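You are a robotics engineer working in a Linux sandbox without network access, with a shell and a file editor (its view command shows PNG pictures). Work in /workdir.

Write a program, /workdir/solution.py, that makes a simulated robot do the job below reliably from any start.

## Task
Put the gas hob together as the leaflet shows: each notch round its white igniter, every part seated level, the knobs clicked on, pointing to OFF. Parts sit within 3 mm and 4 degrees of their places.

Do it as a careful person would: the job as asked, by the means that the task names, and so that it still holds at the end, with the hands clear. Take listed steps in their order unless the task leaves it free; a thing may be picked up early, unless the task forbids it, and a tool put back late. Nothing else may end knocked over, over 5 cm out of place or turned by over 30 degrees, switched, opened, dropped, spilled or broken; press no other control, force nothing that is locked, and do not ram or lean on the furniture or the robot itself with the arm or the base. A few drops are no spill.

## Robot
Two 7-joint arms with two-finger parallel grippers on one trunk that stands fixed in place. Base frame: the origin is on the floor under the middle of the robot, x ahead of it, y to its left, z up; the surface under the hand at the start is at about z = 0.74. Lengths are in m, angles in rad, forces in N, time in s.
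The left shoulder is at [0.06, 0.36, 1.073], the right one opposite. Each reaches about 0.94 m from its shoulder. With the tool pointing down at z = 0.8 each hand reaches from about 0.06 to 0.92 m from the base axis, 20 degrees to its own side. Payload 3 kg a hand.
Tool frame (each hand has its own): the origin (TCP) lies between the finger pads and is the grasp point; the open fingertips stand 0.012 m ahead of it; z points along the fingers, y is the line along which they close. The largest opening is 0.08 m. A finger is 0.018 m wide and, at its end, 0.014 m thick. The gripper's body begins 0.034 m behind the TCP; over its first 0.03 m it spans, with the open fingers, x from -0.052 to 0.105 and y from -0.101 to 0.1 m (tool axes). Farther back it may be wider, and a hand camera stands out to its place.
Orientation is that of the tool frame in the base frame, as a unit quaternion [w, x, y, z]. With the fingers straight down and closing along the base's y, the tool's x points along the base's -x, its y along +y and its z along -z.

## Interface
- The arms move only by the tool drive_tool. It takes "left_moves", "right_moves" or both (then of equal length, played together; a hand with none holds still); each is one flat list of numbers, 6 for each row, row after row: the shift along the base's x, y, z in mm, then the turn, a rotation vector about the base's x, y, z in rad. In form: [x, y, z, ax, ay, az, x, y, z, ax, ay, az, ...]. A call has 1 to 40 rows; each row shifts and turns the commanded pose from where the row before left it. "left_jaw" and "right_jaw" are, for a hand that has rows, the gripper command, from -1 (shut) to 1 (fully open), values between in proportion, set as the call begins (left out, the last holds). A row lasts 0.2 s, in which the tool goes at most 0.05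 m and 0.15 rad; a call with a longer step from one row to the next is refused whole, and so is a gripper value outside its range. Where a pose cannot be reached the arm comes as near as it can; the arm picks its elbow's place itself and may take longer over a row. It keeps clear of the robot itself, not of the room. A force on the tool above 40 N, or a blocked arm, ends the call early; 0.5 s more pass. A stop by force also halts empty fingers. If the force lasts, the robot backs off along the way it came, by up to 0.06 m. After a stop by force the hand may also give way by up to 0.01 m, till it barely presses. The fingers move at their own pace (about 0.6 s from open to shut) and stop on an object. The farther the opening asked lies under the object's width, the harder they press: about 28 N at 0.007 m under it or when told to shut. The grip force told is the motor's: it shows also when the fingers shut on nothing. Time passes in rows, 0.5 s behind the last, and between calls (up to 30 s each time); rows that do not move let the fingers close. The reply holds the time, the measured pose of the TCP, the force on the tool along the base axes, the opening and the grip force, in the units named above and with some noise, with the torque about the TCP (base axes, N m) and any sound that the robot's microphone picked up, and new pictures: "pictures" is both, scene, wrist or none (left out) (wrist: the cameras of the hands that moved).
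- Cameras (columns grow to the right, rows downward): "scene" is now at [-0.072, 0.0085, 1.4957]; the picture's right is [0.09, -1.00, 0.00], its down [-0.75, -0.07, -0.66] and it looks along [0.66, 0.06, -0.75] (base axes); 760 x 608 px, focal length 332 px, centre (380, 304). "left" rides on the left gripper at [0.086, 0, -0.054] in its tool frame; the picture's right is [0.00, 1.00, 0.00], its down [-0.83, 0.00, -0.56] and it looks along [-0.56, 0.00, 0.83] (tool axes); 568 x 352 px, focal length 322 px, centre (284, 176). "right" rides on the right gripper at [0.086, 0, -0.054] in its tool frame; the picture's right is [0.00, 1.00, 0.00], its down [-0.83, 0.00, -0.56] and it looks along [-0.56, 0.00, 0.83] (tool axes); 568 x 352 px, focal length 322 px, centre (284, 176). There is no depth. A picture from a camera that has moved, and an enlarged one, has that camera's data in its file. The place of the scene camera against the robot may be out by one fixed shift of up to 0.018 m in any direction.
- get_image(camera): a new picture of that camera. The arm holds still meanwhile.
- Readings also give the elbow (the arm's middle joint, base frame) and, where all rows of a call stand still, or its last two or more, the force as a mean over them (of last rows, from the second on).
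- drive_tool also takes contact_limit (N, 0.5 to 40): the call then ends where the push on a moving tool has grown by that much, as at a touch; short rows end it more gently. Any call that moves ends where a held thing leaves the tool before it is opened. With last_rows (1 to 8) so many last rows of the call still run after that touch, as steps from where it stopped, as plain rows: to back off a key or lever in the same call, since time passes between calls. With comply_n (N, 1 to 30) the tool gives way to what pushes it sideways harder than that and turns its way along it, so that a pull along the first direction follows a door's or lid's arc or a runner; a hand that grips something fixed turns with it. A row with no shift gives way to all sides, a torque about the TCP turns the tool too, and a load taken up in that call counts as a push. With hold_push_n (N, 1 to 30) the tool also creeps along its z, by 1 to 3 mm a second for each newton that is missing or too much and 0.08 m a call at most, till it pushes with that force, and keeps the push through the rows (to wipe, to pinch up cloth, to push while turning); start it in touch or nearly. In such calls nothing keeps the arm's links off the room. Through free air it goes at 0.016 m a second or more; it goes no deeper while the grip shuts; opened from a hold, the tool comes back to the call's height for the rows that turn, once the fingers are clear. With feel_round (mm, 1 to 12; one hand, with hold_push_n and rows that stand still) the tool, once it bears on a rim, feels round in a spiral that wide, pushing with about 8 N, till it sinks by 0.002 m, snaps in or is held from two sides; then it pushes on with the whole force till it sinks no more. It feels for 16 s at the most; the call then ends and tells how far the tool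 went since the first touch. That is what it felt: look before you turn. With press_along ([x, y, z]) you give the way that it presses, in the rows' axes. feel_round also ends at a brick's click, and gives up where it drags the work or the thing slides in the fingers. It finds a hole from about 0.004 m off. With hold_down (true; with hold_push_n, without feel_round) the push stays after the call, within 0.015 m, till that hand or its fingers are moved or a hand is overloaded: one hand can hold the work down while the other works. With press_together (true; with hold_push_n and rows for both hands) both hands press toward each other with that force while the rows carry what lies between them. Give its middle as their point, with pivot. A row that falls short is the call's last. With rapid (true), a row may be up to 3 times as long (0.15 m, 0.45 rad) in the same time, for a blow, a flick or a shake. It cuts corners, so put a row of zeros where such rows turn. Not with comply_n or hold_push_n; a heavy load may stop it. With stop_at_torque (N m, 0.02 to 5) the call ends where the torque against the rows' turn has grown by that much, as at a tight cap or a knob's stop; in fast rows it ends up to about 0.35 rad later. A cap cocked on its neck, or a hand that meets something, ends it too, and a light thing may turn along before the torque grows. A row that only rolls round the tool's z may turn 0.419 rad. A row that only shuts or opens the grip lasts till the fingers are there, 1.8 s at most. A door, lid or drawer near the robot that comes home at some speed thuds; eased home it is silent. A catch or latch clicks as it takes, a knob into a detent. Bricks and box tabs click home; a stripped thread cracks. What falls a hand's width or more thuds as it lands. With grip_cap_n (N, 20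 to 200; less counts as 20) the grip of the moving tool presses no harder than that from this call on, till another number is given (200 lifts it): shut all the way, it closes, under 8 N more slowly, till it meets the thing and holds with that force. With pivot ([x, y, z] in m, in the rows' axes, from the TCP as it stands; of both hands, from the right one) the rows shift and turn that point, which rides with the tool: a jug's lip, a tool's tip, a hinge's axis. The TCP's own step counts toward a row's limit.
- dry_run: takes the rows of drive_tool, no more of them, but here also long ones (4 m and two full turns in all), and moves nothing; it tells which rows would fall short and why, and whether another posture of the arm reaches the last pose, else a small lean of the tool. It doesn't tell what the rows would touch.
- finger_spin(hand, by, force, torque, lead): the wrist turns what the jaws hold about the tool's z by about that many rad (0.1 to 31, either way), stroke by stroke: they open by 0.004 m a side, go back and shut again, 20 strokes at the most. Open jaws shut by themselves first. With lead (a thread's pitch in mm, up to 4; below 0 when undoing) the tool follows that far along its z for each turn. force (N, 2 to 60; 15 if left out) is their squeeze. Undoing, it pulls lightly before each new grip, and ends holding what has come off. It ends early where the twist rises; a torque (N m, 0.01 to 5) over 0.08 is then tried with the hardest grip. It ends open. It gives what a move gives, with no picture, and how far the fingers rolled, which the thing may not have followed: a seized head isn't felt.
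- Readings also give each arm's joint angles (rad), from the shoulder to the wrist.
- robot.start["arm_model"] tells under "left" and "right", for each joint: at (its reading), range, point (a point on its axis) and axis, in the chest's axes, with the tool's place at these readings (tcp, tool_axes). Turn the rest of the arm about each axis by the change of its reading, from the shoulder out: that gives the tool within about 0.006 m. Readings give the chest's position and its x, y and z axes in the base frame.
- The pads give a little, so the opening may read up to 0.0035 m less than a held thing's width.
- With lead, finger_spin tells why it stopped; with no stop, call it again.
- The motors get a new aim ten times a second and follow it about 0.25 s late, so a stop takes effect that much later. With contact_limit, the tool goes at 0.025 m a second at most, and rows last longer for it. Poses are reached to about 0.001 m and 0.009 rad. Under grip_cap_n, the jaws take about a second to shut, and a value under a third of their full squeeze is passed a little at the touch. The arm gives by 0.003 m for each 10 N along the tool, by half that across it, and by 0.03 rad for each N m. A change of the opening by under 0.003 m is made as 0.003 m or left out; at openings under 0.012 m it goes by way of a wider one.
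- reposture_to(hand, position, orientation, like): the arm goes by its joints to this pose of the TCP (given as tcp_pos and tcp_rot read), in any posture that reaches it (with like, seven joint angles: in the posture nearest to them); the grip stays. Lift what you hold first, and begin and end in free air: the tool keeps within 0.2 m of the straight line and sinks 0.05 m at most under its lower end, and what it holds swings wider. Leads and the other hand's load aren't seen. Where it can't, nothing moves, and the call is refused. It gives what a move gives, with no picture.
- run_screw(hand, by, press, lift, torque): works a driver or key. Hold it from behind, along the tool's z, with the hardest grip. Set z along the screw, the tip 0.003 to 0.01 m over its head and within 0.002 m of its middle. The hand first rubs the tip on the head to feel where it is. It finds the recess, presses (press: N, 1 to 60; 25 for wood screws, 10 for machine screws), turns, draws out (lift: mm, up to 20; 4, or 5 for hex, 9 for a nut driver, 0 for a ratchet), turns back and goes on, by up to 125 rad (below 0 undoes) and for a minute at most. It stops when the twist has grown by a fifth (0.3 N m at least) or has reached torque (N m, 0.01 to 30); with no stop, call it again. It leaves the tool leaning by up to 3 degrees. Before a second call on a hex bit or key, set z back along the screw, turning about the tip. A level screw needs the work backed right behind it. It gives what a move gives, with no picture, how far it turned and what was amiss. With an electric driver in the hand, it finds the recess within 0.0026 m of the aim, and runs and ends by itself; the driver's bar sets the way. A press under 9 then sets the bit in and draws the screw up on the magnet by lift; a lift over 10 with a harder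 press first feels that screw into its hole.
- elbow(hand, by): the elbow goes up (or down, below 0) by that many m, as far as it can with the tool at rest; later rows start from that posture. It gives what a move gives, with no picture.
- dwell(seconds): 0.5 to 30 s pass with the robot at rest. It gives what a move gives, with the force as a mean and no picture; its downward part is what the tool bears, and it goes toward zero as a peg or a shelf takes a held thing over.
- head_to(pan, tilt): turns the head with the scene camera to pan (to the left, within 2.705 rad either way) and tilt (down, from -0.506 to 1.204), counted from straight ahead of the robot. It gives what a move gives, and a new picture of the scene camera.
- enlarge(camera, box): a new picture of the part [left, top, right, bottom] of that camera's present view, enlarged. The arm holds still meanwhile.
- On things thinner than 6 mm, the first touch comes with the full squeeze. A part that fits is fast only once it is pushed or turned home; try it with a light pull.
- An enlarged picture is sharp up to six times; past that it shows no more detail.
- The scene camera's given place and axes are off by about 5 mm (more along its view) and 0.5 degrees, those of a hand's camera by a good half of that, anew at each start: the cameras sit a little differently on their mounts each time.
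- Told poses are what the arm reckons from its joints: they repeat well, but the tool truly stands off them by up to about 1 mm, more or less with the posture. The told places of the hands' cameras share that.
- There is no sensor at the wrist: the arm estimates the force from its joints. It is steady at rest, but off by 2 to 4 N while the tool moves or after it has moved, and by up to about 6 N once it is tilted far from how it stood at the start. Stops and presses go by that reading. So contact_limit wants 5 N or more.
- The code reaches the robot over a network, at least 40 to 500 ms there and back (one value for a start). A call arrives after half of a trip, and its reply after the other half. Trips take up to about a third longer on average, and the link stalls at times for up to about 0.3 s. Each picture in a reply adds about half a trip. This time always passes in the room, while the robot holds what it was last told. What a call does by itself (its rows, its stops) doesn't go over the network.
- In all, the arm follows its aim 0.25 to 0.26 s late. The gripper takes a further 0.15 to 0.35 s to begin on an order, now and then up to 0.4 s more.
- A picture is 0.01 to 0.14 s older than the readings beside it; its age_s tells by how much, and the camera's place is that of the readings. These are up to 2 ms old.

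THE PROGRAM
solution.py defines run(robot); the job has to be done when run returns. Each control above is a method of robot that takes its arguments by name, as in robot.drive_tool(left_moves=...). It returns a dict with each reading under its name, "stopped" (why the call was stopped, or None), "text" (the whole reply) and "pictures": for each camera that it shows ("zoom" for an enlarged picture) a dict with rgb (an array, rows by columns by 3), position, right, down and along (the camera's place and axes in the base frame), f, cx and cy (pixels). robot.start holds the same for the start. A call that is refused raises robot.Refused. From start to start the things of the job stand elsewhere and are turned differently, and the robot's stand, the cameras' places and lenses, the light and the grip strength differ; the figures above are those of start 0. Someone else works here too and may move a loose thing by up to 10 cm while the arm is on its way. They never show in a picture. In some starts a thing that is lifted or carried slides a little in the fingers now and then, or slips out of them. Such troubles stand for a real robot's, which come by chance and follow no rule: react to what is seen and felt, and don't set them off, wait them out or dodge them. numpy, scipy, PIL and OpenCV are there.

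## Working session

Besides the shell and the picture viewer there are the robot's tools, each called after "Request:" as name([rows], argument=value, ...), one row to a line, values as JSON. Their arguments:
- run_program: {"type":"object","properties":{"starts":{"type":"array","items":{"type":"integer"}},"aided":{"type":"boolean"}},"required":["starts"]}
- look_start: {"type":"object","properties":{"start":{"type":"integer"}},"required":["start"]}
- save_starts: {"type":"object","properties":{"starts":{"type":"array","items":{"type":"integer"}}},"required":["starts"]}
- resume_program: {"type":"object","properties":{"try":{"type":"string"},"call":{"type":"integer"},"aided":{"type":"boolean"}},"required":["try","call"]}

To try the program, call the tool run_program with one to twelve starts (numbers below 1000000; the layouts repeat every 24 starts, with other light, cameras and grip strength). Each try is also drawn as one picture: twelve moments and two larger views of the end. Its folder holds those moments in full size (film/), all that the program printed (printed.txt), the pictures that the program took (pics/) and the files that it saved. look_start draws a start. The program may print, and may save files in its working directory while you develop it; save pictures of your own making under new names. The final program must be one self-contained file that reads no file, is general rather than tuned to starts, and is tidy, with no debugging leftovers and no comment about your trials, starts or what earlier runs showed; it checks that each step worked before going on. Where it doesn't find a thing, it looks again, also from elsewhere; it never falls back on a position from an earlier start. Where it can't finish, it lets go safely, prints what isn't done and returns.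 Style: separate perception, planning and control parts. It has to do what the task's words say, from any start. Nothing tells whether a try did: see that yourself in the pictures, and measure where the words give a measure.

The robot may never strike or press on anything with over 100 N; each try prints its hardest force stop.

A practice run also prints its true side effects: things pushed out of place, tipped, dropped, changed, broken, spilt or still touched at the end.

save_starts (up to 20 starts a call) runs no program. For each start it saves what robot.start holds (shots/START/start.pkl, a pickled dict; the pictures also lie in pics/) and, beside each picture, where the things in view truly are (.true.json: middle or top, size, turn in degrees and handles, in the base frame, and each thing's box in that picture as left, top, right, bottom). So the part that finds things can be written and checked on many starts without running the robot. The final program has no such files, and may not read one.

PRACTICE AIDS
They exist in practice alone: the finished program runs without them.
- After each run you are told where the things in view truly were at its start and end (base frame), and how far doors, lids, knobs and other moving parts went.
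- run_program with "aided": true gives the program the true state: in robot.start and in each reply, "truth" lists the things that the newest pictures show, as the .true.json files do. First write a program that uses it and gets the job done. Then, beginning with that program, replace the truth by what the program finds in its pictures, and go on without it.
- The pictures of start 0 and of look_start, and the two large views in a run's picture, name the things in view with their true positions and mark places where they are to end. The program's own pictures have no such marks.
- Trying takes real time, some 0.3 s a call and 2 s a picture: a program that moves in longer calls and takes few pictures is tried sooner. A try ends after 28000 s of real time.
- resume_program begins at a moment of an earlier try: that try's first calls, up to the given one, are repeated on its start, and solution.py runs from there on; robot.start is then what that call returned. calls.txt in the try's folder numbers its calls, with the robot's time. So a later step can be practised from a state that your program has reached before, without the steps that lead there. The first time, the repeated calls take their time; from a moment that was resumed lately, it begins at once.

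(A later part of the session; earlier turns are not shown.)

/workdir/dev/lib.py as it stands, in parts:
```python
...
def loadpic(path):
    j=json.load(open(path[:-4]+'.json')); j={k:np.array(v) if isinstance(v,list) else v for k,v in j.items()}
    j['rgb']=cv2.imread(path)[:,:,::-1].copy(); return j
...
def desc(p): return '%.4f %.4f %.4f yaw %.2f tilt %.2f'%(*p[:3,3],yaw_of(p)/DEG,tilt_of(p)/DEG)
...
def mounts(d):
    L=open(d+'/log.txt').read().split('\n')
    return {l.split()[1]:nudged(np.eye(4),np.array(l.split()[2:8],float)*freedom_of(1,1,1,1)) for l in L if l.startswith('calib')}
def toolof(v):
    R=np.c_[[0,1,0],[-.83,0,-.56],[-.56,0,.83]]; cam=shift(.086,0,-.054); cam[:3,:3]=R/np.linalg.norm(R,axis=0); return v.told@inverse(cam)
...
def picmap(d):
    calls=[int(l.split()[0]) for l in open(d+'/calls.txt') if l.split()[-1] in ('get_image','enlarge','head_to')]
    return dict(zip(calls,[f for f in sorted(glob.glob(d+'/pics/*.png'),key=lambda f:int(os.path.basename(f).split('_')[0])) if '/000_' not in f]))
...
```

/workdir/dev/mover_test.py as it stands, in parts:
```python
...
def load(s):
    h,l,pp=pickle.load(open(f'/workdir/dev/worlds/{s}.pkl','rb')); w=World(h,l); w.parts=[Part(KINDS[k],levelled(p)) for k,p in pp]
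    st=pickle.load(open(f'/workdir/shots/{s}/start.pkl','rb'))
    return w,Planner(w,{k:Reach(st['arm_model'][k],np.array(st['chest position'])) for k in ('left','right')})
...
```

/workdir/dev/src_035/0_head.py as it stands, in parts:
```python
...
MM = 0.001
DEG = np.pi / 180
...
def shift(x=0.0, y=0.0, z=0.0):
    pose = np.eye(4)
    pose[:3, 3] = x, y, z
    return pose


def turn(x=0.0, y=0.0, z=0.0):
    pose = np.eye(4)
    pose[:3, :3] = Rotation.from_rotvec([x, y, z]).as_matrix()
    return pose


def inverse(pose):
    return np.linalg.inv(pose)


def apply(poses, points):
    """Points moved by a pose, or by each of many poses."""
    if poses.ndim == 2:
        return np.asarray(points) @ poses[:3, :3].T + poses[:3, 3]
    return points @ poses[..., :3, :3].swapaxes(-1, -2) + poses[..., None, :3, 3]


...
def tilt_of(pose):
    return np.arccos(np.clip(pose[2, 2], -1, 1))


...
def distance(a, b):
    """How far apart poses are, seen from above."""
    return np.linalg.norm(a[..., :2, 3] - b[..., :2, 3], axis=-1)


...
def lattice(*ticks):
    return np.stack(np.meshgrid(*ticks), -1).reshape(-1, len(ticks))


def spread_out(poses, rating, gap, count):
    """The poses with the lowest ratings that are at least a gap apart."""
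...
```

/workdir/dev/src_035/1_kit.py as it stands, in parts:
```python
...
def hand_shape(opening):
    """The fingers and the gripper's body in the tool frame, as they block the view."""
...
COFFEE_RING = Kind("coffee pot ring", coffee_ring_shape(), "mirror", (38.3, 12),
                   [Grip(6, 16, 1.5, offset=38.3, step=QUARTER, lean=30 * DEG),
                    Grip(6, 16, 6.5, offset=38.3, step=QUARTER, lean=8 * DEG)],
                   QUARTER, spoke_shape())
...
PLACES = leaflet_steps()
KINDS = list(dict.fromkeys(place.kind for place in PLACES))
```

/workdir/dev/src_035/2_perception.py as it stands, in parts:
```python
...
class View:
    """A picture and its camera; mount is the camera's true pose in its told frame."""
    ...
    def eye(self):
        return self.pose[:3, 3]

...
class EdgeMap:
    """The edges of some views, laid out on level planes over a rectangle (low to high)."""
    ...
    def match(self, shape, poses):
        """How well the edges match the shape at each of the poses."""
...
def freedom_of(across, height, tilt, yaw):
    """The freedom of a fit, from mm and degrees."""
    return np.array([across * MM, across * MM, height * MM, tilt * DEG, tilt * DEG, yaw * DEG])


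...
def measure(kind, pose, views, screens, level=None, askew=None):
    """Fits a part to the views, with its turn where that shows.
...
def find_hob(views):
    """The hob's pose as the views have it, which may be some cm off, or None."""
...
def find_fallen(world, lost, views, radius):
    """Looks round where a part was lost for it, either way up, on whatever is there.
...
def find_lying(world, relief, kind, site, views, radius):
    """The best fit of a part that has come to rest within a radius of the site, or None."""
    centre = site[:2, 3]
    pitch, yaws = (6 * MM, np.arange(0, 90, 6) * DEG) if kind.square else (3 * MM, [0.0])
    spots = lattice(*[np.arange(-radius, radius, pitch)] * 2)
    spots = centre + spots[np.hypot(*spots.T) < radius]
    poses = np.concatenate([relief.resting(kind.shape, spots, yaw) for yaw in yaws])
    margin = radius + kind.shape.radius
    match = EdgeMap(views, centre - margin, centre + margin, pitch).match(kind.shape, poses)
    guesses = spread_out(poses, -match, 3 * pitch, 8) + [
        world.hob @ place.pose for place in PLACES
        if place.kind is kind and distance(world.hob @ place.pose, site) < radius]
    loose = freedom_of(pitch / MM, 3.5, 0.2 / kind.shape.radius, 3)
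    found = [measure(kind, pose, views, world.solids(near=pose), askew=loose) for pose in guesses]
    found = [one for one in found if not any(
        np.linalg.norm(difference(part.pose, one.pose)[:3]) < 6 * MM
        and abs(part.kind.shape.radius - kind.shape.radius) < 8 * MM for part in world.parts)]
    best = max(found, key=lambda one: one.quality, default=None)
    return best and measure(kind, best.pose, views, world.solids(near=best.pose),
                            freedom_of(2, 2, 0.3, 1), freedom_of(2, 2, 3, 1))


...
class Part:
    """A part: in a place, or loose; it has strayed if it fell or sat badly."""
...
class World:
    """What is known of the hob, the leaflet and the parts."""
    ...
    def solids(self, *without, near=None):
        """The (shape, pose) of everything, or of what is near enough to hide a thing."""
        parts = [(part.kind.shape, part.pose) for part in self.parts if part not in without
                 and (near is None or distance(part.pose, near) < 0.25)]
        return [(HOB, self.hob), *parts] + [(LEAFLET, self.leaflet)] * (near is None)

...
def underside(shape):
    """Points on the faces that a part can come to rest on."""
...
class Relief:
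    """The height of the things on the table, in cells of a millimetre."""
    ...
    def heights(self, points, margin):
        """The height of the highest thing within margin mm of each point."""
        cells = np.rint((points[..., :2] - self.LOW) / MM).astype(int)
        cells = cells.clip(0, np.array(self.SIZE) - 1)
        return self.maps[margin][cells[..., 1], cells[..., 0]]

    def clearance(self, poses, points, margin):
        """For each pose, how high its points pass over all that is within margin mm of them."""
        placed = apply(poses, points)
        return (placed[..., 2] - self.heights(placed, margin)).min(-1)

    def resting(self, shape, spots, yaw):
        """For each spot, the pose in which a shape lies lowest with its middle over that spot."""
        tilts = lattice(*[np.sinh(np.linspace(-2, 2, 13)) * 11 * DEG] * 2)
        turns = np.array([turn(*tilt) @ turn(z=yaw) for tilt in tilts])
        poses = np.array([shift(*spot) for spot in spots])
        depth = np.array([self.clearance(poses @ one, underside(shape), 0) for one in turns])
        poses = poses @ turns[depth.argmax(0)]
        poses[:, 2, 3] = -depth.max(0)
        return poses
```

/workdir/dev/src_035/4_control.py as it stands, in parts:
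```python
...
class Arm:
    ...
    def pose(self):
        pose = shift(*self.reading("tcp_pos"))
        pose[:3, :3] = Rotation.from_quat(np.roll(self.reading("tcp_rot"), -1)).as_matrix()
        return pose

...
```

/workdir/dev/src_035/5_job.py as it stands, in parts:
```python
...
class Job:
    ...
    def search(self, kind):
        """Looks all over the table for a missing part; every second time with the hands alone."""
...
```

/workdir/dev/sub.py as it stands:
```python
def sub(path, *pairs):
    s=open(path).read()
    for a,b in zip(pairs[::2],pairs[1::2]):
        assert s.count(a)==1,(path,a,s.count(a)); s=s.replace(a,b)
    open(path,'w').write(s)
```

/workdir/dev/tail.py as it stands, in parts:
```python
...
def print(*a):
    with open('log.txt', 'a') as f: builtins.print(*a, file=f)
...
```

```bash
cd /workdir; for s in 40 44; do echo "=== $s"; n=$(grep -n 'DROP coffee' runs/035_start$s/log.txt | head -1 | cut -d: -f1); tail -n +$((n-4)) runs/035_start$s/log.txt | cut -c1-200 | head -48; echo ...; tail -5 runs/035_start$s/log.txt | cut -c1-200; done
```

```text
=== 40
    [579] seated review small_burner_cap q0.50 (0.50 0.53) s0.66 d 0.9 0.0 -0.2 0.0 0.0 0.0 | f-t 0.8 -0.2 0.2 t0 z[0.796, 0.808]
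[579] t=1147 MOVE left coffee pot ring g1 at 446.6 665.9 740.1 y9.0 t0.2 cost 0.3 lean 0 head 9 -> coffee pot ring
    [583] sight q0.77 (0.77 0.77) s1.00 d -1.8 0.8 -0.4 0.2 -0.2 0.2 | f-t 0.7 0.7 -0.3 t0 z[0.74, 0.752]
    grip 5.6 miss 0.1 -0.2 -0.9 -0.1 -0.0 -0.1
DROP coffee pot ring 27 33 524.4 -13.3 859.9 y-0.0 t0.2
Setback with the coffee pot ring: the left hand didn't arrive: INJECTED.
    [597] REPOSTURE left [-0.578, -0.319, 0.021, 2.21, 0.007, 1.25, -0.555]
    [606] find_lying q0.34 (0.11 0.34) s1.00 NOTURN d 3.5 0.6 -0.8 1.2 2.9 0.0 | f-t 52.2 -141.9 7.6 t41 z[0.778, 0.845]
  LYING coffee pot ring q0.34 gap 6.5 564.2 -58.0 814.1 y3.1 t41.6
TRACE coffee pot ring 524.4 -13.3 859.9 y-0.0 t0.2 -> none
    [606] target hob q0.24 s0.24 d 0.3 -0.3 0.4 -0.0 -0.0 0.0 
    [606] seated review small_pan_support q0.47 (0.47 0.47) s0.86 d 0.4 -0.0 -0.5 -0.1 -0.1 0.3 | f-t 0.3 0.8 -0.6 t0 z[0.78, 0.835]
    [606] target hob q0.24 s0.24 d 0.3 -0.3 0.4 -0.0 -0.0 0.0 
    [606] seated review small_burner_cap q0.59 (0.59 0.59) s0.79 d 0.7 0.2 -0.2 -0.0 0.0 -0.0 | f-t 0.7 -0.1 0.2 t0 z[0.796, 0.808]
SEARCH coffee pot ring missing ['coffee pot ring']
Setback with the coffee pot ring: no coffee pot ring can be brought there.
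SEARCH coffee pot ring missing ['coffee pot ring']
Setback with the coffee pot ring: no coffee pot ring can be brought there.
SEARCH coffee pot ring missing ['coffee pot ring']
Setback with the coffee pot ring: no coffee pot ring can be brought there.
SEARCH coffee pot ring missing ['coffee pot ring']
Setback with the coffee pot ring: no coffee pot ring can be brought there.
SEARCH coffee pot ring missing ['coffee pot ring']
Setback with the coffee pot ring: no coffee pot ring can be brought there.
SEARCH coffee pot ring missing ['coffee pot ring']
Setback with the coffee pot ring: no coffee pot ring can be brought there.
SEARCH coffee pot ring missing ['coffee pot ring']
Setback with the coffee pot ring: no coffee pot ring can be brought there.
SEARCH coffee pot ring missing ['coffee pot ring']
Setback with the coffee pot ring: no coffee pot ring can be brought there.
SEARCH coffee pot ring missing ['coffee pot ring']
Setback with the coffee pot ring: no coffee pot ring can be brought there.
SEARCH coffee pot ring missing ['coffee pot ring']
Setback with the coffee pot ring: no coffee pot ring can be brought there.
SEARCH coffee pot ring missing ['coffee pot ring']
Setback with the coffee pot ring: no coffee pot ring can be brought there.
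SEARCH coffee pot ring missing ['coffee pot ring']
Setback with the coffee pot ring: no coffee pot ring can be brought there.
SEARCH coffee pot ring missing ['coffee pot ring']
Setback with the coffee pot ring: no coffee pot ring can be brought there.
Stopped: there is no getting on with the coffee pot ring.
Not in place: coffee pot ring.
ERR -0.0,1.0 -1.0,-1.0 -1.0,1.0 -0.0,1.0 -0.0,0.0 -1.0,0.0 -0.0,0.0 -0.0,-1.0 0.0,1.0 -1.0,0.0 -0.0,-1.0 -1.0,0.0 -0.0,0.0 -0.0,0.0 -0.0,0.0 0.0,0.0 -
END cpu 221 mem 515
...
Setback with the coffee pot ring: no coffee pot ring can be brought there.
Stopped: there is no getting on with the coffee pot ring.
Not in place: coffee pot ring.
ERR -0.0,1.0 -1.0,-1.0 -1.0,1.0 -0.0,1.0 -0.0,0.0 -1.0,0.0 -0.0,0.0 -0.0,-1.0 0.0,1.0 -1.0,0.0 -0.0,-1.0 -1.0,0.0 -0.0,0.0 -0.0,0.0 -0.0,0.0 0.0,0.0 -
END cpu 221 mem 515
=== 44
    [488] seated review small_burner_cap q0.72 (0.72 0.74) s0.66 d -0.2 0.5 -0.3 -0.0 0.1 0.0 | f-t -0.9 1.1 -0.6 t0 z[0.796, 0.808]
[488] t=903 MOVE left coffee pot ring g1 at 454.8 626.4 739.8 y-4.6 t0.2 cost 0.3 lean 0 head -5 -> coffee pot ring
    [490] sight q0.76 (0.76 0.76) s1.00 d 0.4 0.7 -1.0 0.2 -0.1 -0.4 | f-t 0.2 1.1 -1.2 t0 z[0.74, 0.752]
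    grip 5.0 miss -0.2 0.3 0.7 -0.4 -0.2 -0.2
DROP coffee pot ring 27 32 524.1 -14.7 858.5 y0.1 t0.8
Setback with the coffee pot ring: the left hand didn't arrive: INJECTED.
    [504] REPOSTURE left [-0.531, -0.316, -0.019, 2.204, -0.005, 1.255, -0.55]
    [512] find_lying q0.36 (0.36 0.36) s1.00 d 1.4 -2.6 1.4 -10.2 2.7 -6.2 | f-t 3.5 0.3 -5.8 t0 z[0.835, 0.847]
  LYING coffee pot ring q0.36 gap -6.0 523.5 18.3 829.2 y-3.0 t0.1
TRACE coffee pot ring 524.1 -14.7 858.5 y0.1 t0.8 -> none
    [512] target hob q0.35 s0.25 d 0.7 -0.6 0.3 -0.1 0.0 0.1 
    [512] seated review small_pan_support q0.57 (0.57 0.57) s0.87 d -1.0 -0.2 -0.4 0.0 -0.1 0.2 | f-t -0.3 -0.2 -0.6 t0 z[0.78, 0.835]
    [512] target hob q0.35 s0.25 d 0.7 -0.6 0.3 -0.1 0.0 0.1 
    [512] seated review small_burner_cap q0.52 (0.52 0.52) s0.79 d 0.2 0.1 0.1 0.1 -0.1 0.0 | f-t -0.1 0.0 0.3 t0 z[0.796, 0.808]
SEARCH coffee pot ring missing ['coffee pot ring']
Setback with the coffee pot ring: no coffee pot ring can be brought there.
SEARCH coffee pot ring missing ['coffee pot ring']
Setback with the coffee pot ring: no coffee pot ring can be brought there.
SEARCH coffee pot ring missing ['coffee pot ring']
Setback with the coffee pot ring: no coffee pot ring can be brought there.
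SEARCH coffee pot ring missing ['coffee pot ring']
Setback with the coffee pot ring: no coffee pot ring can be brought there.
SEARCH coffee pot ring missing ['coffee pot ring']
Setback with the coffee pot ring: no coffee pot ring can be brought there.
SEARCH coffee pot ring missing ['coffee pot ring']
Setback with the coffee pot ring: no coffee pot ring can be brought there.
SEARCH coffee pot ring missing ['coffee pot ring']
Setback with the coffee pot ring: no coffee pot ring can be brought there.
SEARCH coffee pot ring missing ['coffee pot ring']
Setback with the coffee pot ring: no coffee pot ring can be brought there.
SEARCH coffee pot ring missing ['coffee pot ring']
Setback with the coffee pot ring: no coffee pot ring can be brought there.
SEARCH coffee pot ring missing ['coffee pot ring']
Setback with the coffee pot ring: no coffee pot ring can be brought there.
SEARCH coffee pot ring missing ['coffee pot ring']
Setback with the coffee pot ring: no coffee pot ring can be brought there.
SEARCH coffee pot ring missing ['coffee pot ring']
Setback with the coffee pot ring: no coffee pot ring can be brought there.
SEARCH coffee pot ring missing ['coffee pot ring']
Setback with the coffee pot ring: no coffee pot ring can be brought there.
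Stopped: there is no getting on with the coffee pot ring.
Not in place: coffee pot ring.
ERR -1.0,-1.0 -1.0,0.0 -1.0,0.0 -1.0,0.0 -1.0,-1.0 -1.0,0.0 -1.0,0.0 -1.0,0.0 0.0,0.0 -0.0,0.0 -1.0,-1.0 -0.0,-1.0 -0.0,0.0 -0.0,0.0 -0.0,0.0 -1.0,0.0 -
END cpu 174 mem 485
...
Setback with the coffee pot ring: no coffee pot ring can be brought there.
Stopped: there is no getting on with the coffee pot ring.
Not in place: coffee pot ring.
ERR -1.0,-1.0 -1.0,0.0 -1.0,0.0 -1.0,0.0 -1.0,-1.0 -1.0,0.0 -1.0,0.0 -1.0,0.0 0.0,0.0 -0.0,0.0 -1.0,-1.0 -0.0,-1.0 -0.0,0.0 -0.0,0.0 -0.0,0.0 -1.0,0.0 -
END cpu 174 mem 485
```

```bash
cd /workdir && for d in runs/035_start*; do echo "$d drops $(grep -c ^DROP $d/log.txt) setbacks $(grep -c ^Setback $d/log.txt) upt $(grep -c UPTURNED $d/log.txt) slips $(grep -c 'left the tool' $d/log.txt) $(grep ^ERR $d/log.txt)"; done
```

```text
runs/035_start40 drops 7 setbacks 22 upt 0 slips 0 ERR -0.0,1.0 -1.0,-1.0 -1.0,1.0 -0.0,1.0 -0.0,0.0 -1.0,0.0 -0.0,0.0 -0.0,-1.0 0.0,1.0 -1.0,0.0 -0.0,-1.0 -1.0,0.0 -0.0,0.0 -0.0,0.0 -0.0,0.0 0.0,0.0 -
runs/035_start41 drops 7 setbacks 9 upt 2 slips 0 ERR -0.0,1.0 -1.0,0.0 -1.0,0.0 -0.0,1.0 -0.0,2.0 -1.0,1.0 -0.0,2.0 -1.0,0.0 0.0,0.0 -1.0,0.0 -0.0,-1.0 -1.0,0.0 -0.0,0.0 -0.0,0.0 -0.0,1.0 0.0,0.0 0.0,1.0
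runs/035_start42 drops 9 setbacks 9 upt 0 slips 0 ERR -0.0,-1.0 -0.0,0.0 -1.0,-1.0 -0.0,-1.0 1.0,-1.0 -0.0,0.0 -0.0,-1.0 -0.0,0.0 -1.0,-1.0 -1.0,-1.0 -0.0,-1.0 -1.0,-1.0 -0.0,0.0 -0.0,0.0 0.0,0.0 -1.0,1.0
runs/035_start43 drops 5 setbacks 9 upt 0 slips 4 ERR -1.0,1.0 -0.0,0.0 0.0,0.0 -0.0,0.0 -0.0,1.0 -1.0,0.0 -0.0,1.0 -1.0,0.0 0.0,0.0 -1.0,-1.0 -0.0,0.0 -0.0,-1.0 -0.0,1.0 -0.0,-1.0 0.0,0.0 -1.0,1.0
runs/035_start44 drops 3 setbacks 18 upt 0 slips 0 ERR -1.0,-1.0 -1.0,0.0 -1.0,0.0 -1.0,0.0 -1.0,-1.0 -1.0,0.0 -1.0,0.0 -1.0,0.0 0.0,0.0 -0.0,0.0 -1.0,-1.0 -0.0,-1.0 -0.0,0.0 -0.0,0.0 -0.0,0.0 -1.0,0.0 -
runs/035_start45 drops 6 setbacks 8 upt 0 slips 0 ERR -1.0,-1.0 -1.0,0.0 0.0,0.0 -0.0,0.0 -0.0,-1.0 -0.0,1.0 -0.0,0.0 -0.0,0.0 -1.0,0.0 -1.0,0.0 -0.0,0.0 -1.0,-1.0 -0.0,0.0 -0.0,0.0 -0.0,0.0 0.0,0.0 -1.0,1.0
runs/035_start46 drops 7 setbacks 7 upt 0 slips 0 ERR -0.0,-1.0 -0.0,0.0 -1.0,0.0 -0.0,0.0 -0.0,-1.0 -0.0,1.0 -0.0,0.0 -0.0,0.0 -1.0,0.0 -1.0,0.0 -1.0,0.0 -1.0,-1.0 -0.0,0.0 -0.0,1.0 1.0,0.0 0.0,0.0
runs/035_start47 drops 7 setbacks 7 upt 0 slips 0 ERR -0.0,-1.0 -1.0,-1.0 -1.0,0.0 -0.0,-1.0 1.0,-1.0 -0.0,-1.0 1.0,-1.0 -1.0,-1.0 -1.0,0.0 -1.0,0.0 -1.0,-1.0 -0.0,0.0 -0.0,0.0 -0.0,1.0 1.0,0.0 0.0,-1.0 0.0,0.0
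```

```bash
cd /workdir && cat dev/fallen_test.py; sed -n 60,90p dev/lib.py; python3 - <<'EOF'
exec(open('/workdir/dev/lib.py').read())
rows=[]
for d,n in (('runs/035_start40',606),('runs/035_start44',512)):
    pm=picmap(d); ks=[k for k in pm if n-12<=k<=n]; print([(k,os.path.basename(pm[k])) for k in ks])
    ims=[cv2.imread(pm[k]) for k in ks if 'scene' not in pm[k]][-3:]
    rows.append(np.hstack([cv2.resize(im,(568,400)) if im.shape[0]>400 else cv2.copyMakeBorder(im,24,24,0,0,0) for im in ims]))
cv2.imwrite('/tmp/a.png',np.vstack(rows))
EOF
```

```text
exec(open('/workdir/dev/lib.py').read())
import re
from multiprocessing import Pool
KN={k.name:k for k in KINDS}; PN={p.name:p for p in PLACES}
def cases(d):
    L=open(d+'/log.txt').read().split('\n'); pm=picmap(d)
    hob=np.mean([[float(x) for x in l.split('|')[1].split()[:3]] for l in L if l.startswith('calib')][-2:],axis=0)*MM
    placed=[]; last=None; n=0
    for l in L:
        m=re.match(r'\s*\[(\d+)\]',l)
        if m: n=int(m[1])
        if 'MOVE' in l:
            if last: placed.append(last)
            t=l.split('-> ')[1]; last=t if t in PN else None
        if l.startswith('Setback'): last=None
        if l.startswith('TRACE'):
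            m=re.match(r'TRACE (.*?) (\S+) (\S+) (\S+) y\S+ t\S+ -> (.*)',l)
            calls=[c for c in sorted(pm) if c<=n][-2:]
            calls=[c for c in calls if pm[c].split('_')[-1][:-4] in ('left','right')]
            yield d,hob,list(placed),m[1],[float(x)*MM for x in m.group(2,3,4)],m[5],calls,prev
        prev=l
def one(c):
    d,hob,placed,name,at,res,calls,prev=c
    if not calls or KN[name] not in UPTURNED: return ''
    w=World(shift(*hob),shift(1.2,0,0.74))
    for p in set(placed):
        if PN[p].kind is not KN[name]: w.parts.append(Part(PN[p].kind,w.hob@PN[p].pose,PN[p]))
    views=[viewat(d,n) for n in calls]; rel=Relief(w); out=f'{d[-7:]} {calls[-1]} {name:20s} {prev.split("| f-t")[-1].split(" t")[-1][:3]} was {res} |'
    for k in (KN[name],UPTURNED[KN[name]]):
        f=find_lying(w,rel,k,shift(*at),views,0.13)
        out+=' q%.2f gap %.1f at %.0f %.0f t%.0f |'%(f.quality,rel.clearance(f.pose,underside(k.shape),0)/MM,*f.pose[:2,3]/MM,tilt_of(f.pose)/DEG) if f else ' none |'
    return out
if __name__=='__main__':
    C=[c for d in sorted(glob.glob('runs/%s_start*'%sys.argv[1])) for c in cases(d)]
    with Pool(2) as p:
        for o in p.imap(one,C):
            if o: print(o,flush=True)
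def viewat(d,n):
    f=picmap(d)[n]; return View(loadpic(f),mounts(d)[f.split('_')[-1][:-4]])
[(598, '648_scene.png'), (599, '649_zoom.png'), (602, '652_right.png'), (606, '656_right.png')]
[(505, '550_scene.png'), (506, '551_zoom.png'), (509, '554_right.png'), (512, '557_right.png')]
```

View /tmp/a.png

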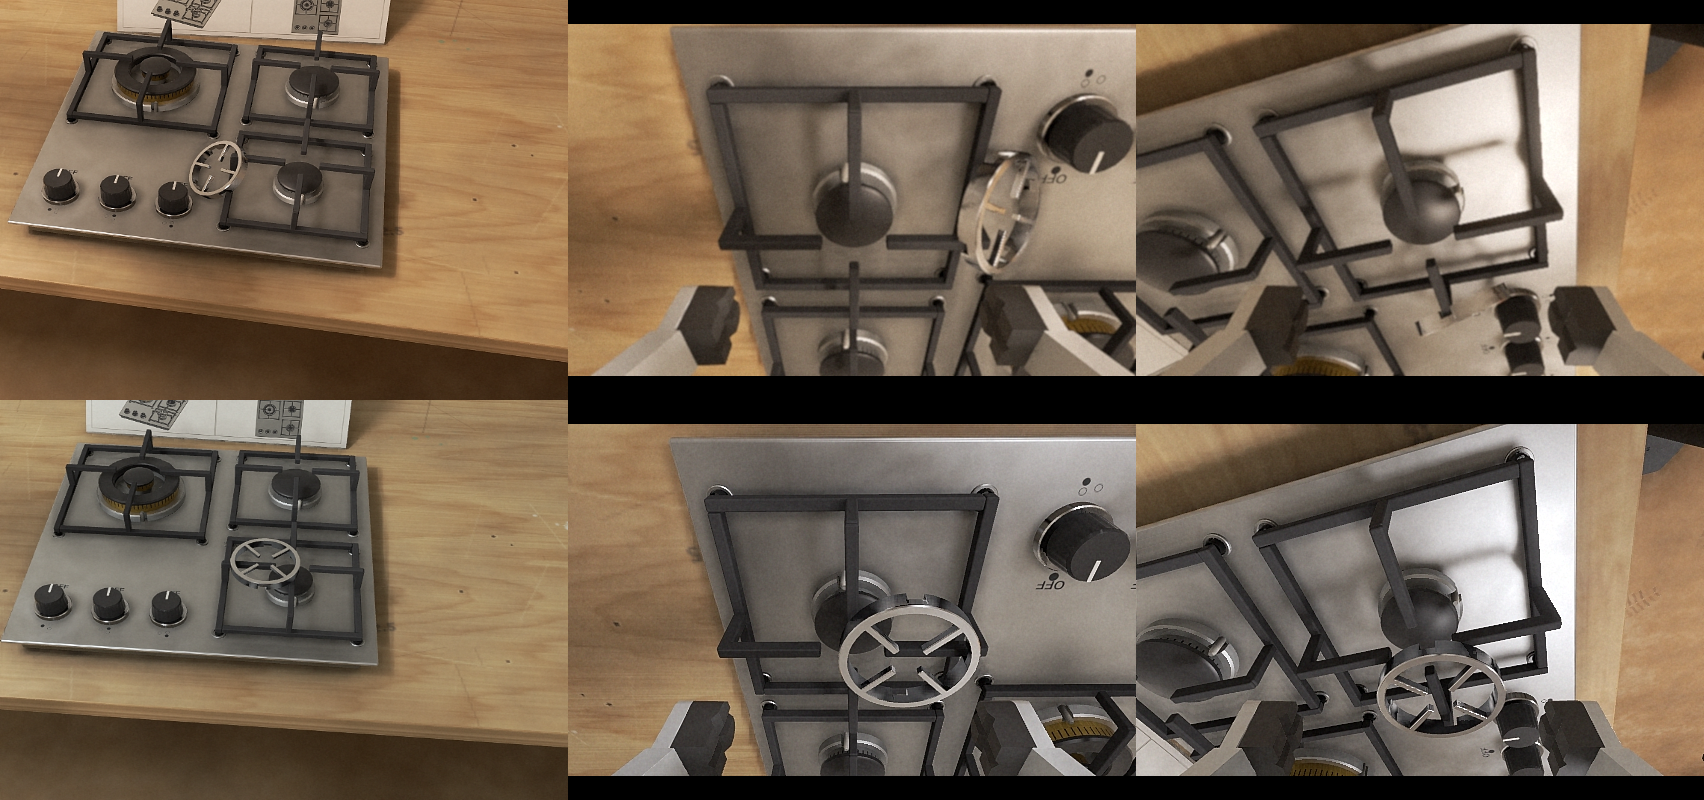

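```bash
cd /workdir && cat > dev/fallen_cases.py <<'EOF'
exec(open('/workdir/dev/lib.py').read())
import re
KN={k.name:k for k in KINDS}; PN={p.name:p for p in PLACES}
def cases(d):
    L=open(d+'/log.txt').read().split('\n'); pm=picmap(d)
    if not pm or not any(l.startswith('TRACE') for l in L): return
    hob=shift(*np.mean([[float(x) for x in l.split('|')[1].split()[:3]] for l in L if l.startswith('calib')][-2:],axis=0)*MM)
    order=sorted(pm); z=[c for c in order if 'zoom' in pm[c]]; first=[c for i,c in enumerate(z) if c==z[0]+i]
    views=[View(loadpic(pm[c]),np.eye(4)) for c in first]; seen=find_hob(views)
    mount=inverse(views[0].told)@hob@inverse(seen)@views[0].pose
    placed=[]; last=None; n=0
    for i,l in enumerate(L):
        m=re.match(r'\s*\[(\d+)\]',l)
        if m: n=int(m[1])
        if 'MOVE' in l:
            if last: placed.append(last)
            t=l.split('-> ')[1]; last=t if t in PN else None
        if l.startswith('Setback'): last=None
        if l.startswith('TRACE'):
            m=re.match(r'TRACE (.*?) (\S+) (\S+) (\S+) y\S+ t\S+ -> (.*)',l)
            if m[1] not in KN: continue
            s=max(c for c in order if c<=n and 'scene' in pm[c]); calls=[c for c in order if s<c<=n]
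            T=None
            for j in range(i-1,i-6,-1):
                a=re.match(r'\s*LYING (.*?) q\S+ gap \S+ (\S+) (\S+) (\S+) y(\S+) t(\S+)',L[j]); b=re.search(r'f-t (\S+) (\S+) (\S+) t(\S+) z\[(.*), (.*)\]',L[j-1])
                if a and b: T=(float(a[2])-float(b[1]),float(a[3])-float(b[2]),(float(b[5])+float(b[6]))*500,float(b[4]))
            loose=[]; count=Counter(PN[p].kind.name for p in set(placed)); count[m[1]]+=1
            for later in L[i:]:
                a=re.match(r'\[\d+\] t=\d+ MOVE \w+ (.*?) g\d at (\S+) (\S+) (\S+) y(\S+)',later)
                if a and a[1] in KN and abs(float(a[4])-740)<3:
                    p=shift(*[float(x)*MM for x in a.group(2,3,4)])@turn(z=float(a[5])*DEG)
                    if T and a[1]==m[1] and np.hypot(p[0,3]/MM-T[0],p[1,3]/MM-T[1])<15: continue
                    if count[a[1]]<sum(q.kind.name==a[1] for q in PLACES) and all(distance(p,q)>0.02 for _,q in loose): loose.append((a[1],p)); count[a[1]]+=1
            M=mounts(d); M['zoom']=mount
            yield dict(d=d,n=n,hob=hob,placed=list(set(placed)),loose=loose,name=m[1],at=[float(x)*MM for x in m.group(2,3,4)],was=m[5],truth=T,pics=[(pm[c],M[pm[c].split('_')[-1][:-4]]) for c in calls])
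C=[c for r in ('028','031','035') for d in sorted(glob.glob('runs/%s_start*'%r)) for c in cases(d)]
pickle.dump(C,open('/workdir/dev/fallen_cases.pkl','wb')); print(len(C),sum(c['truth'] is not None for c in C))
EOF
cat > dev/fallen_test2.py <<'EOF'
exec(open('/workdir/dev/lib.py').read())
from multiprocessing import Pool
KN={k.name:k for k in KINDS}; PN={p.name:p for p in PLACES}
def setup(c):
    w=World(c['hob'],c['hob']@shift(0.3,0,-0.04))
    for p in c['placed']: w.parts.append(Part(PN[p].kind,w.hob@PN[p].pose,PN[p]))
    for n,p in c['loose']: w.parts.append(Part(KN[n],p))
    views=[View(loadpic(f),m) for f,m in c['pics']]
    for v,(f,m) in zip(views,c['pics']):
        if 'zoom' not in f: v.screens=[(hand_shape(0.08),toolof(v))]
    return w,views
_fl=find_lying; Q={}
def find_lying(w,r,k,*a):
    f=_fl(w,r,k,*a); Q[k]=f.quality if f else 0; return f
def one(c):
    w,views=setup(c); t=time.process_time(); Q.clear()
    p=find_fallen(w,Part(KN[c['name']],shift(*c['at'])),views,0.13)
    T=c['truth']; res='none'; err=None
    if p:
        mid=apply(p.pose,[0,0,p.kind.shape.height/2])/MM; res=('UP ' if p.kind.righted else '')+'%.0f %.0f %.0f t%.0f'%(*mid,tilt_of(p.pose)/DEG)
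        if T: err=np.linalg.norm(mid-T[:3])
    return '%s %4d %-18s q%s %-22s err %s truth %s was %s [%.0fs]'%(c['d'][5:],c['n'],c['name'],'/'.join('%.2f'%q for q in Q.values()),res,None if err is None else '%.1f'%err,T and '%.0f %.0f %.0f t%.0f'%T,c['was'][:28],time.process_time()-t)
if __name__=='__main__':
    cv2.setNumThreads(1)
    C=[c for c in pickle.load(open('dev/fallen_cases.pkl','rb')) if len(sys.argv)<2 or sys.argv[1] in c['name']]
    with Pool(2) as p:
        for o in p.imap(one,C): print(o,flush=True)
EOF
nproc; time python3 dev/fallen_cases.py
```

```text
2
178 100
real	1m22.029s
user	1m38.706s
sys	0m0.802s
```

```bash
cd /workdir && export OMP_NUM_THREADS=1 OPENBLAS_NUM_THREADS=1 && time timeout 570 python3 dev/fallen_test2.py > /tmp/base.txt; wc -l /tmp/base.txt; awk '{print}' /tmp/base.txt | grep -E 'none|coffee|err ([3-9]|[0-9][0-9]+)\.' | cut -c1-170 | head -70
```

```text
115 /tmp/base.txt
028_start32  624 coffee pot ring    q0.61 425 727 745 t0         err None truth None was 425.6 726.6 739.3 y-12.1 t0. [4s]
028_start33  427 control knob       q0.21/0.16 none                   err None truth None was 593.8 -234.0 740.7 y-24.7 t0 [7s]
028_start33  470 control knob       q0.32/0.26 none                   err None truth None was 495.0 -241.7 740.3 y20.1 t0. [7s]
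028_start33  627 coffee pot ring    q0.64 477 467 745 t0         err None truth None was 477.0 467.0 739.7 y16.2 t0.1 [4s]
028_start34  511 coffee pot ring    q0.63 433 745 745 t0         err None truth None was 433.3 744.7 739.0 y31.3 t0.1 [4s]
028_start35  413 control knob       q0.29/0.27 none                   err None truth None was 538.1 -340.4 740.5 y14.7 t0. [7s]
028_start38  261 small pan support  q0.30 none                   err None truth None was 878.8 -193.9 738.2 y-5.7 t0. [23s]
031_start0  113 coffee pot ring    q0.56 619 2 786 t0           err 1.5 truth 620 1 786 t180 was 619.1 2.2 779.9 y0.0 t0.2 [5s]
031_start11  103 coffee pot ring    q0.57 620 -1 786 t0          err 0.7 truth 620 0 786 t180 was 620.1 -0.6 780.0 y-2.6 t0.3 [4s]
031_start2  259 brass flame ring   q0.70 829 736 752 t0         err 7.7 truth 834 740 748 t0 was 836.9 740.9 738.9 y0.0 t0.1 [4s]
031_start4  108 brass inner crown  q0.54/0.64 UP 488 -60 750 t0      err 59.2 truth 430 -70 750 t0 was UPTURNED 488.4 -60.1 739.6 y [8s]
031_start4  144 wok burner cap     q0.79/0.73 UP 599 60 785 t0       err 256.1 truth 466 -155 746 t0 was UPTURNED 599.0 60.2 780.1 y- [8s]
031_start4  217 small burner crown q0.59/0.33 549 21 790 t0          err 10.6 truth 549 10 790 t180 was 549.3 20.6 779.9 y-20.3 t0.1 [11s]
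031_start4  559 control knob       q0.58/0.38 491 -293 752 t0        err 664.9 truth 470 370 800 t0 was 422.5 -364.8 740.1 y87.7 t0. [7s]
031_start5   85 small burner cap   q0.80/0.50 867 -380 754 t0        err 14.2 truth 877 -385 746 t0 was 875.7 -384.5 741.2 y0.0 t0.0 [9s]
real	9m30.011s
user	0m0.518s
sys	0m0.100s
```

```bash
cd /workdir && cat > /tmp/ed.py <<'EOF'
exec(open('dev/sub.py').read())
s=open('src/2_perception.py').read()
a=s.index('    def resting(self, shape, spots, yaw):')
s=s[:a]+'''    def resting(self, shape, spots, yaw):
        """The poses, over the spots, in which a shape is borne on both sides of its middle."""
        points, level = underside(shape), np.array([shift(*spot) for spot in spots])
        opposite, resting = points[:, :2] @ points[:, :2].T <= 0, []
        for tilt in lattice(*[np.sinh(np.linspace(-2, 2, 13)) * 11 * DEG] * 2):
            poses = level @ turn(*tilt) @ turn(z=yaw)
            placed = apply(poses, points)
            gaps = placed[..., 2] - self.heights(placed, 0)
            poses[:, 2, 3] = -gaps.min(1)
            far_gap = gaps.min(1, where=opposite[gaps.argmin(1)], initial=1) - gaps.min(1)
            resting.append(poses[far_gap < 0.08 * shape.radius])
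        return np.concatenate(resting)

'''
open('src/2_perception.py','w').write(s)
sub('src/2_perception.py','''    match = EdgeMap(views, centre - margin, centre + margin, pitch).match(kind.shape, poses)
''','''    edges = EdgeMap(views, centre - margin, centre + margin, pitch)
    match = np.concatenate([edges.match(kind.shape, batch)
                            for batch in np.array_split(poses, len(poses) // 5000 + 1)])
''')
EOF
python3 /tmp/ed.py; tail -c 300 dev/src_035/2_perception.py | cat -A | tail -3; export OMP_NUM_THREADS=1 OPENBLAS_NUM_THREADS=1; time python3 dev/fallen_test2.py coffee | cut -c1-170
```

```text
        return poses$
$
$
028_start32  624 coffee pot ring    q0.61 425 727 745 t0         err None truth None was 425.6 726.6 739.3 y-12.1 t0. [6s]
028_start33  627 coffee pot ring    q0.64 477 467 745 t0         err None truth None was 477.0 467.0 739.7 y16.2 t0.1 [6s]
028_start34  511 coffee pot ring    q0.63 433 745 745 t0         err None truth None was 433.3 744.7 739.0 y31.3 t0.1 [5s]
031_start0  113 coffee pot ring    q0.56 619 2 786 t0           err 1.5 truth 620 1 786 t180 was 619.1 2.2 779.9 y0.0 t0.2 [6s]
031_start11  103 coffee pot ring    q0.57 620 -1 786 t0          err 0.7 truth 620 0 786 t180 was 620.1 -0.6 780.0 y-2.6 t0.3 [5s]
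035_start40  606 coffee pot ring    q0.44 613 31 808 t44         err 113.7 truth 512 84 812 t41 was none [6s]
035_start41  664 coffee pot ring    q0.66 487 441 747 t0         err 1.2 truth 488 442 746 t0 was 487.2 441.4 740.7 y8.1 t0.4 [6s]
035_start42  619 coffee pot ring    q0.62 489 463 746 t0         err 1.1 truth 488 463 746 t0 was 488.9 462.8 739.4 y-25.8 t0. [5s]
035_start43  582 coffee pot ring    q0.66 478 372 746 t0         err 1.1 truth 477 371 746 t0 was 477.8 371.7 739.5 y-15.3 t0. [6s]
035_start44  512 coffee pot ring    q0.57 519 18 841 t0          err 0.9 truth 520 18 841 t0 was none [6s]
035_start45  550 coffee pot ring    q0.56 520 94 813 t45         err 5.9 truth 522 89 814 t45 was 521.0 90.1 808.9 y1.9 t45.2 [6s]
real	0m35.375s
user	1m4.158s
sys	0m0.916s
```

```bash
cd /workdir && cat > /tmp/t.py <<'EOF'
import sys; sys.argv=['x']
exec(open('/workdir/dev/fallen_test2.py').read().split("if __name__")[0])
C=[c for c in pickle.load(open('dev/fallen_cases.pkl','rb')) if c['d'].endswith('035_start40') and 'coffee' in c['name']]
c=C[0]; w,views=setup(c); kind=COFFEE_RING; rel=Relief(w); site=shift(*c['at']); centre=site[:2,3]; radius=.13; pitch=3*MM
best=None
for ax in (0,-20,20,40,-40):
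    R=turn(z=ax*DEG)@turn(x=-41*DEG)@turn(z=-ax*DEG); p=shift(.514,.084,.811)@R@shift(z=-.006)
    f=measure(kind,p,views,w.solids(near=p),askew=freedom_of(3,3.5,5,3)); print(ax,'%.2f'%f.quality,desc(f.pose),f.turn_seen, rel.clearance(f.pose,underside(kind.shape),0))
    if best is None or f.quality>best.quality: best=f
spots = lattice(*[np.arange(-radius, radius, pitch)] * 2); spots = centre + spots[np.hypot(*spots.T) < radius]
poses=rel.resting(kind.shape,spots,0.0); print(len(poses))
margin=radius+kind.shape.radius
for vs in (views,views[:1],views[1:2],views[2:]):
    edges=EdgeMap(vs,centre-margin,centre+margin,pitch)
    m=np.concatenate([edges.match(kind.shape,b) for b in np.array_split(poses,len(poses)//5000+1)])
    near=(np.linalg.norm(poses[:,:3,3]-best.pose[:3,3],axis=1)<0.008)&(poses[:,:3,2]@best.pose[:3,2]>np.cos(12*DEG))
    print('true pose match',edges.match(kind.shape,best.pose[None]),'near',near.sum(),m[near].max(initial=-1),'top',[ '%.2f'%m[(poses==g).all((1,2))][0] for g in spread_out(poses,-m,9*MM,20)])
print([(desc(p)) for p in poses[near][np.argsort(-m[near])[:3]]])
EOF
python3 /tmp/t.py
```

```text
0 0.53 0.5173 0.0807 0.8076 yaw 17.40 tilt 41.36 True -0.0027883302287543543
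-20 0.18 0.5211 0.0846 0.8118 yaw -3.04 tilt 44.12 True 0.0019409067923922274
20 0.52 0.5173 0.0807 0.8076 yaw 17.53 tilt 41.46 True -0.0027082480611556603
40 0.51 0.5173 0.0807 0.8077 yaw 17.65 tilt 41.50 True -0.00263337940801045
-40 0.07 0.5085 0.0791 0.7979 yaw 3.19 tilt 46.53 True -0.03012873262125293
64937
true pose match [0.2144] near 31 0.21840017403567458 top ['0.35', '0.30', '0.30', '0.30', '0.29', '0.29', '0.28', '0.28', '0.28', '0.27', '0.27', '0.27', '0.27', '0.27', '0.26', '0.26', '0.26', '0.26', '0.26', '0.25']
true pose match [0.5075] near 31 0.49089835851627395 top ['0.49', '0.49', '0.47', '0.47', '0.46', '0.45', '0.44', '0.44', '0.43', '0.43', '0.43', '0.43', '0.42', '0.40', '0.40', '0.40', '0.39', '0.39', '0.39', '0.39']
true pose match [0.168] near 31 0.22114268911506021 top ['0.51', '0.44', '0.42', '0.42', '0.42', '0.41', '0.41', '0.41', '0.41', '0.40', '0.39', '0.38', '0.38', '0.38', '0.38', '0.37', '0.37', '0.36', '0.36', '0.35']
true pose match [-0.0322] near 31 0.11398446290477393 top ['0.48', '0.43', '0.43', '0.43', '0.42', '0.41', '0.39', '0.38', '0.38', '0.38', '0.38', '0.37', '0.36', '0.35', '0.35', '0.35', '0.35', '0.34', '0.34', '0.34']
['0.5234 0.0787 0.8097 yaw 0.00 tilt 44.37', '0.5204 0.0847 0.8100 yaw 0.00 tilt 41.94', '0.5204 0.0757 0.8097 yaw 0.00 tilt 44.37']
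```

```bash
cd /workdir && cat > /tmp/ed.py <<'EOF'
exec(open('dev/sub.py').read())
s=open('src/2_perception.py').read()
open('src/2_perception.py','w').write(s.rstrip('\n')+'\n\n\n')
sub('src/2_perception.py','''    edges = EdgeMap(views, centre - margin, centre + margin, pitch)
    match = np.concatenate([edges.match(kind.shape, batch)
                            for batch in np.array_split(poses, len(poses) // 5000 + 1)])
    guesses = spread_out(poses, -match, 3 * pitch, 8) + [
        world.hob @ place.pose for place in PLACES
        if place.kind is kind and distance(world.hob @ place.pose, site) < radius]
''','''    guesses = [world.hob @ place.pose for place in PLACES
               if place.kind is kind and distance(world.hob @ place.pose, site) < radius]
    for group, count in ((views, 8), *(([view], 2) for view in views)):
        edges = EdgeMap(group, centre - margin, centre + margin, pitch)
        match = np.concatenate([edges.match(kind.shape, batch)
                                for batch in np.array_split(poses, len(poses) // 5000 + 1)])
        guesses += spread_out(poses, -match, 3 * pitch, count)
''')
EOF
python3 /tmp/ed.py; export OMP_NUM_THREADS=1 OPENBLAS_NUM_THREADS=1; python3 dev/fallen_test2.py > /tmp/new.txt 2>&1; wc -l /tmp/new.txt
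```

```text
Still running in the background as job /tmp/bash_jobs.1000/c428fb03a9cc (pid 9920).
```

```bash
wc -l /tmp/new.txt
```

```text
112 /tmp/new.txt
```

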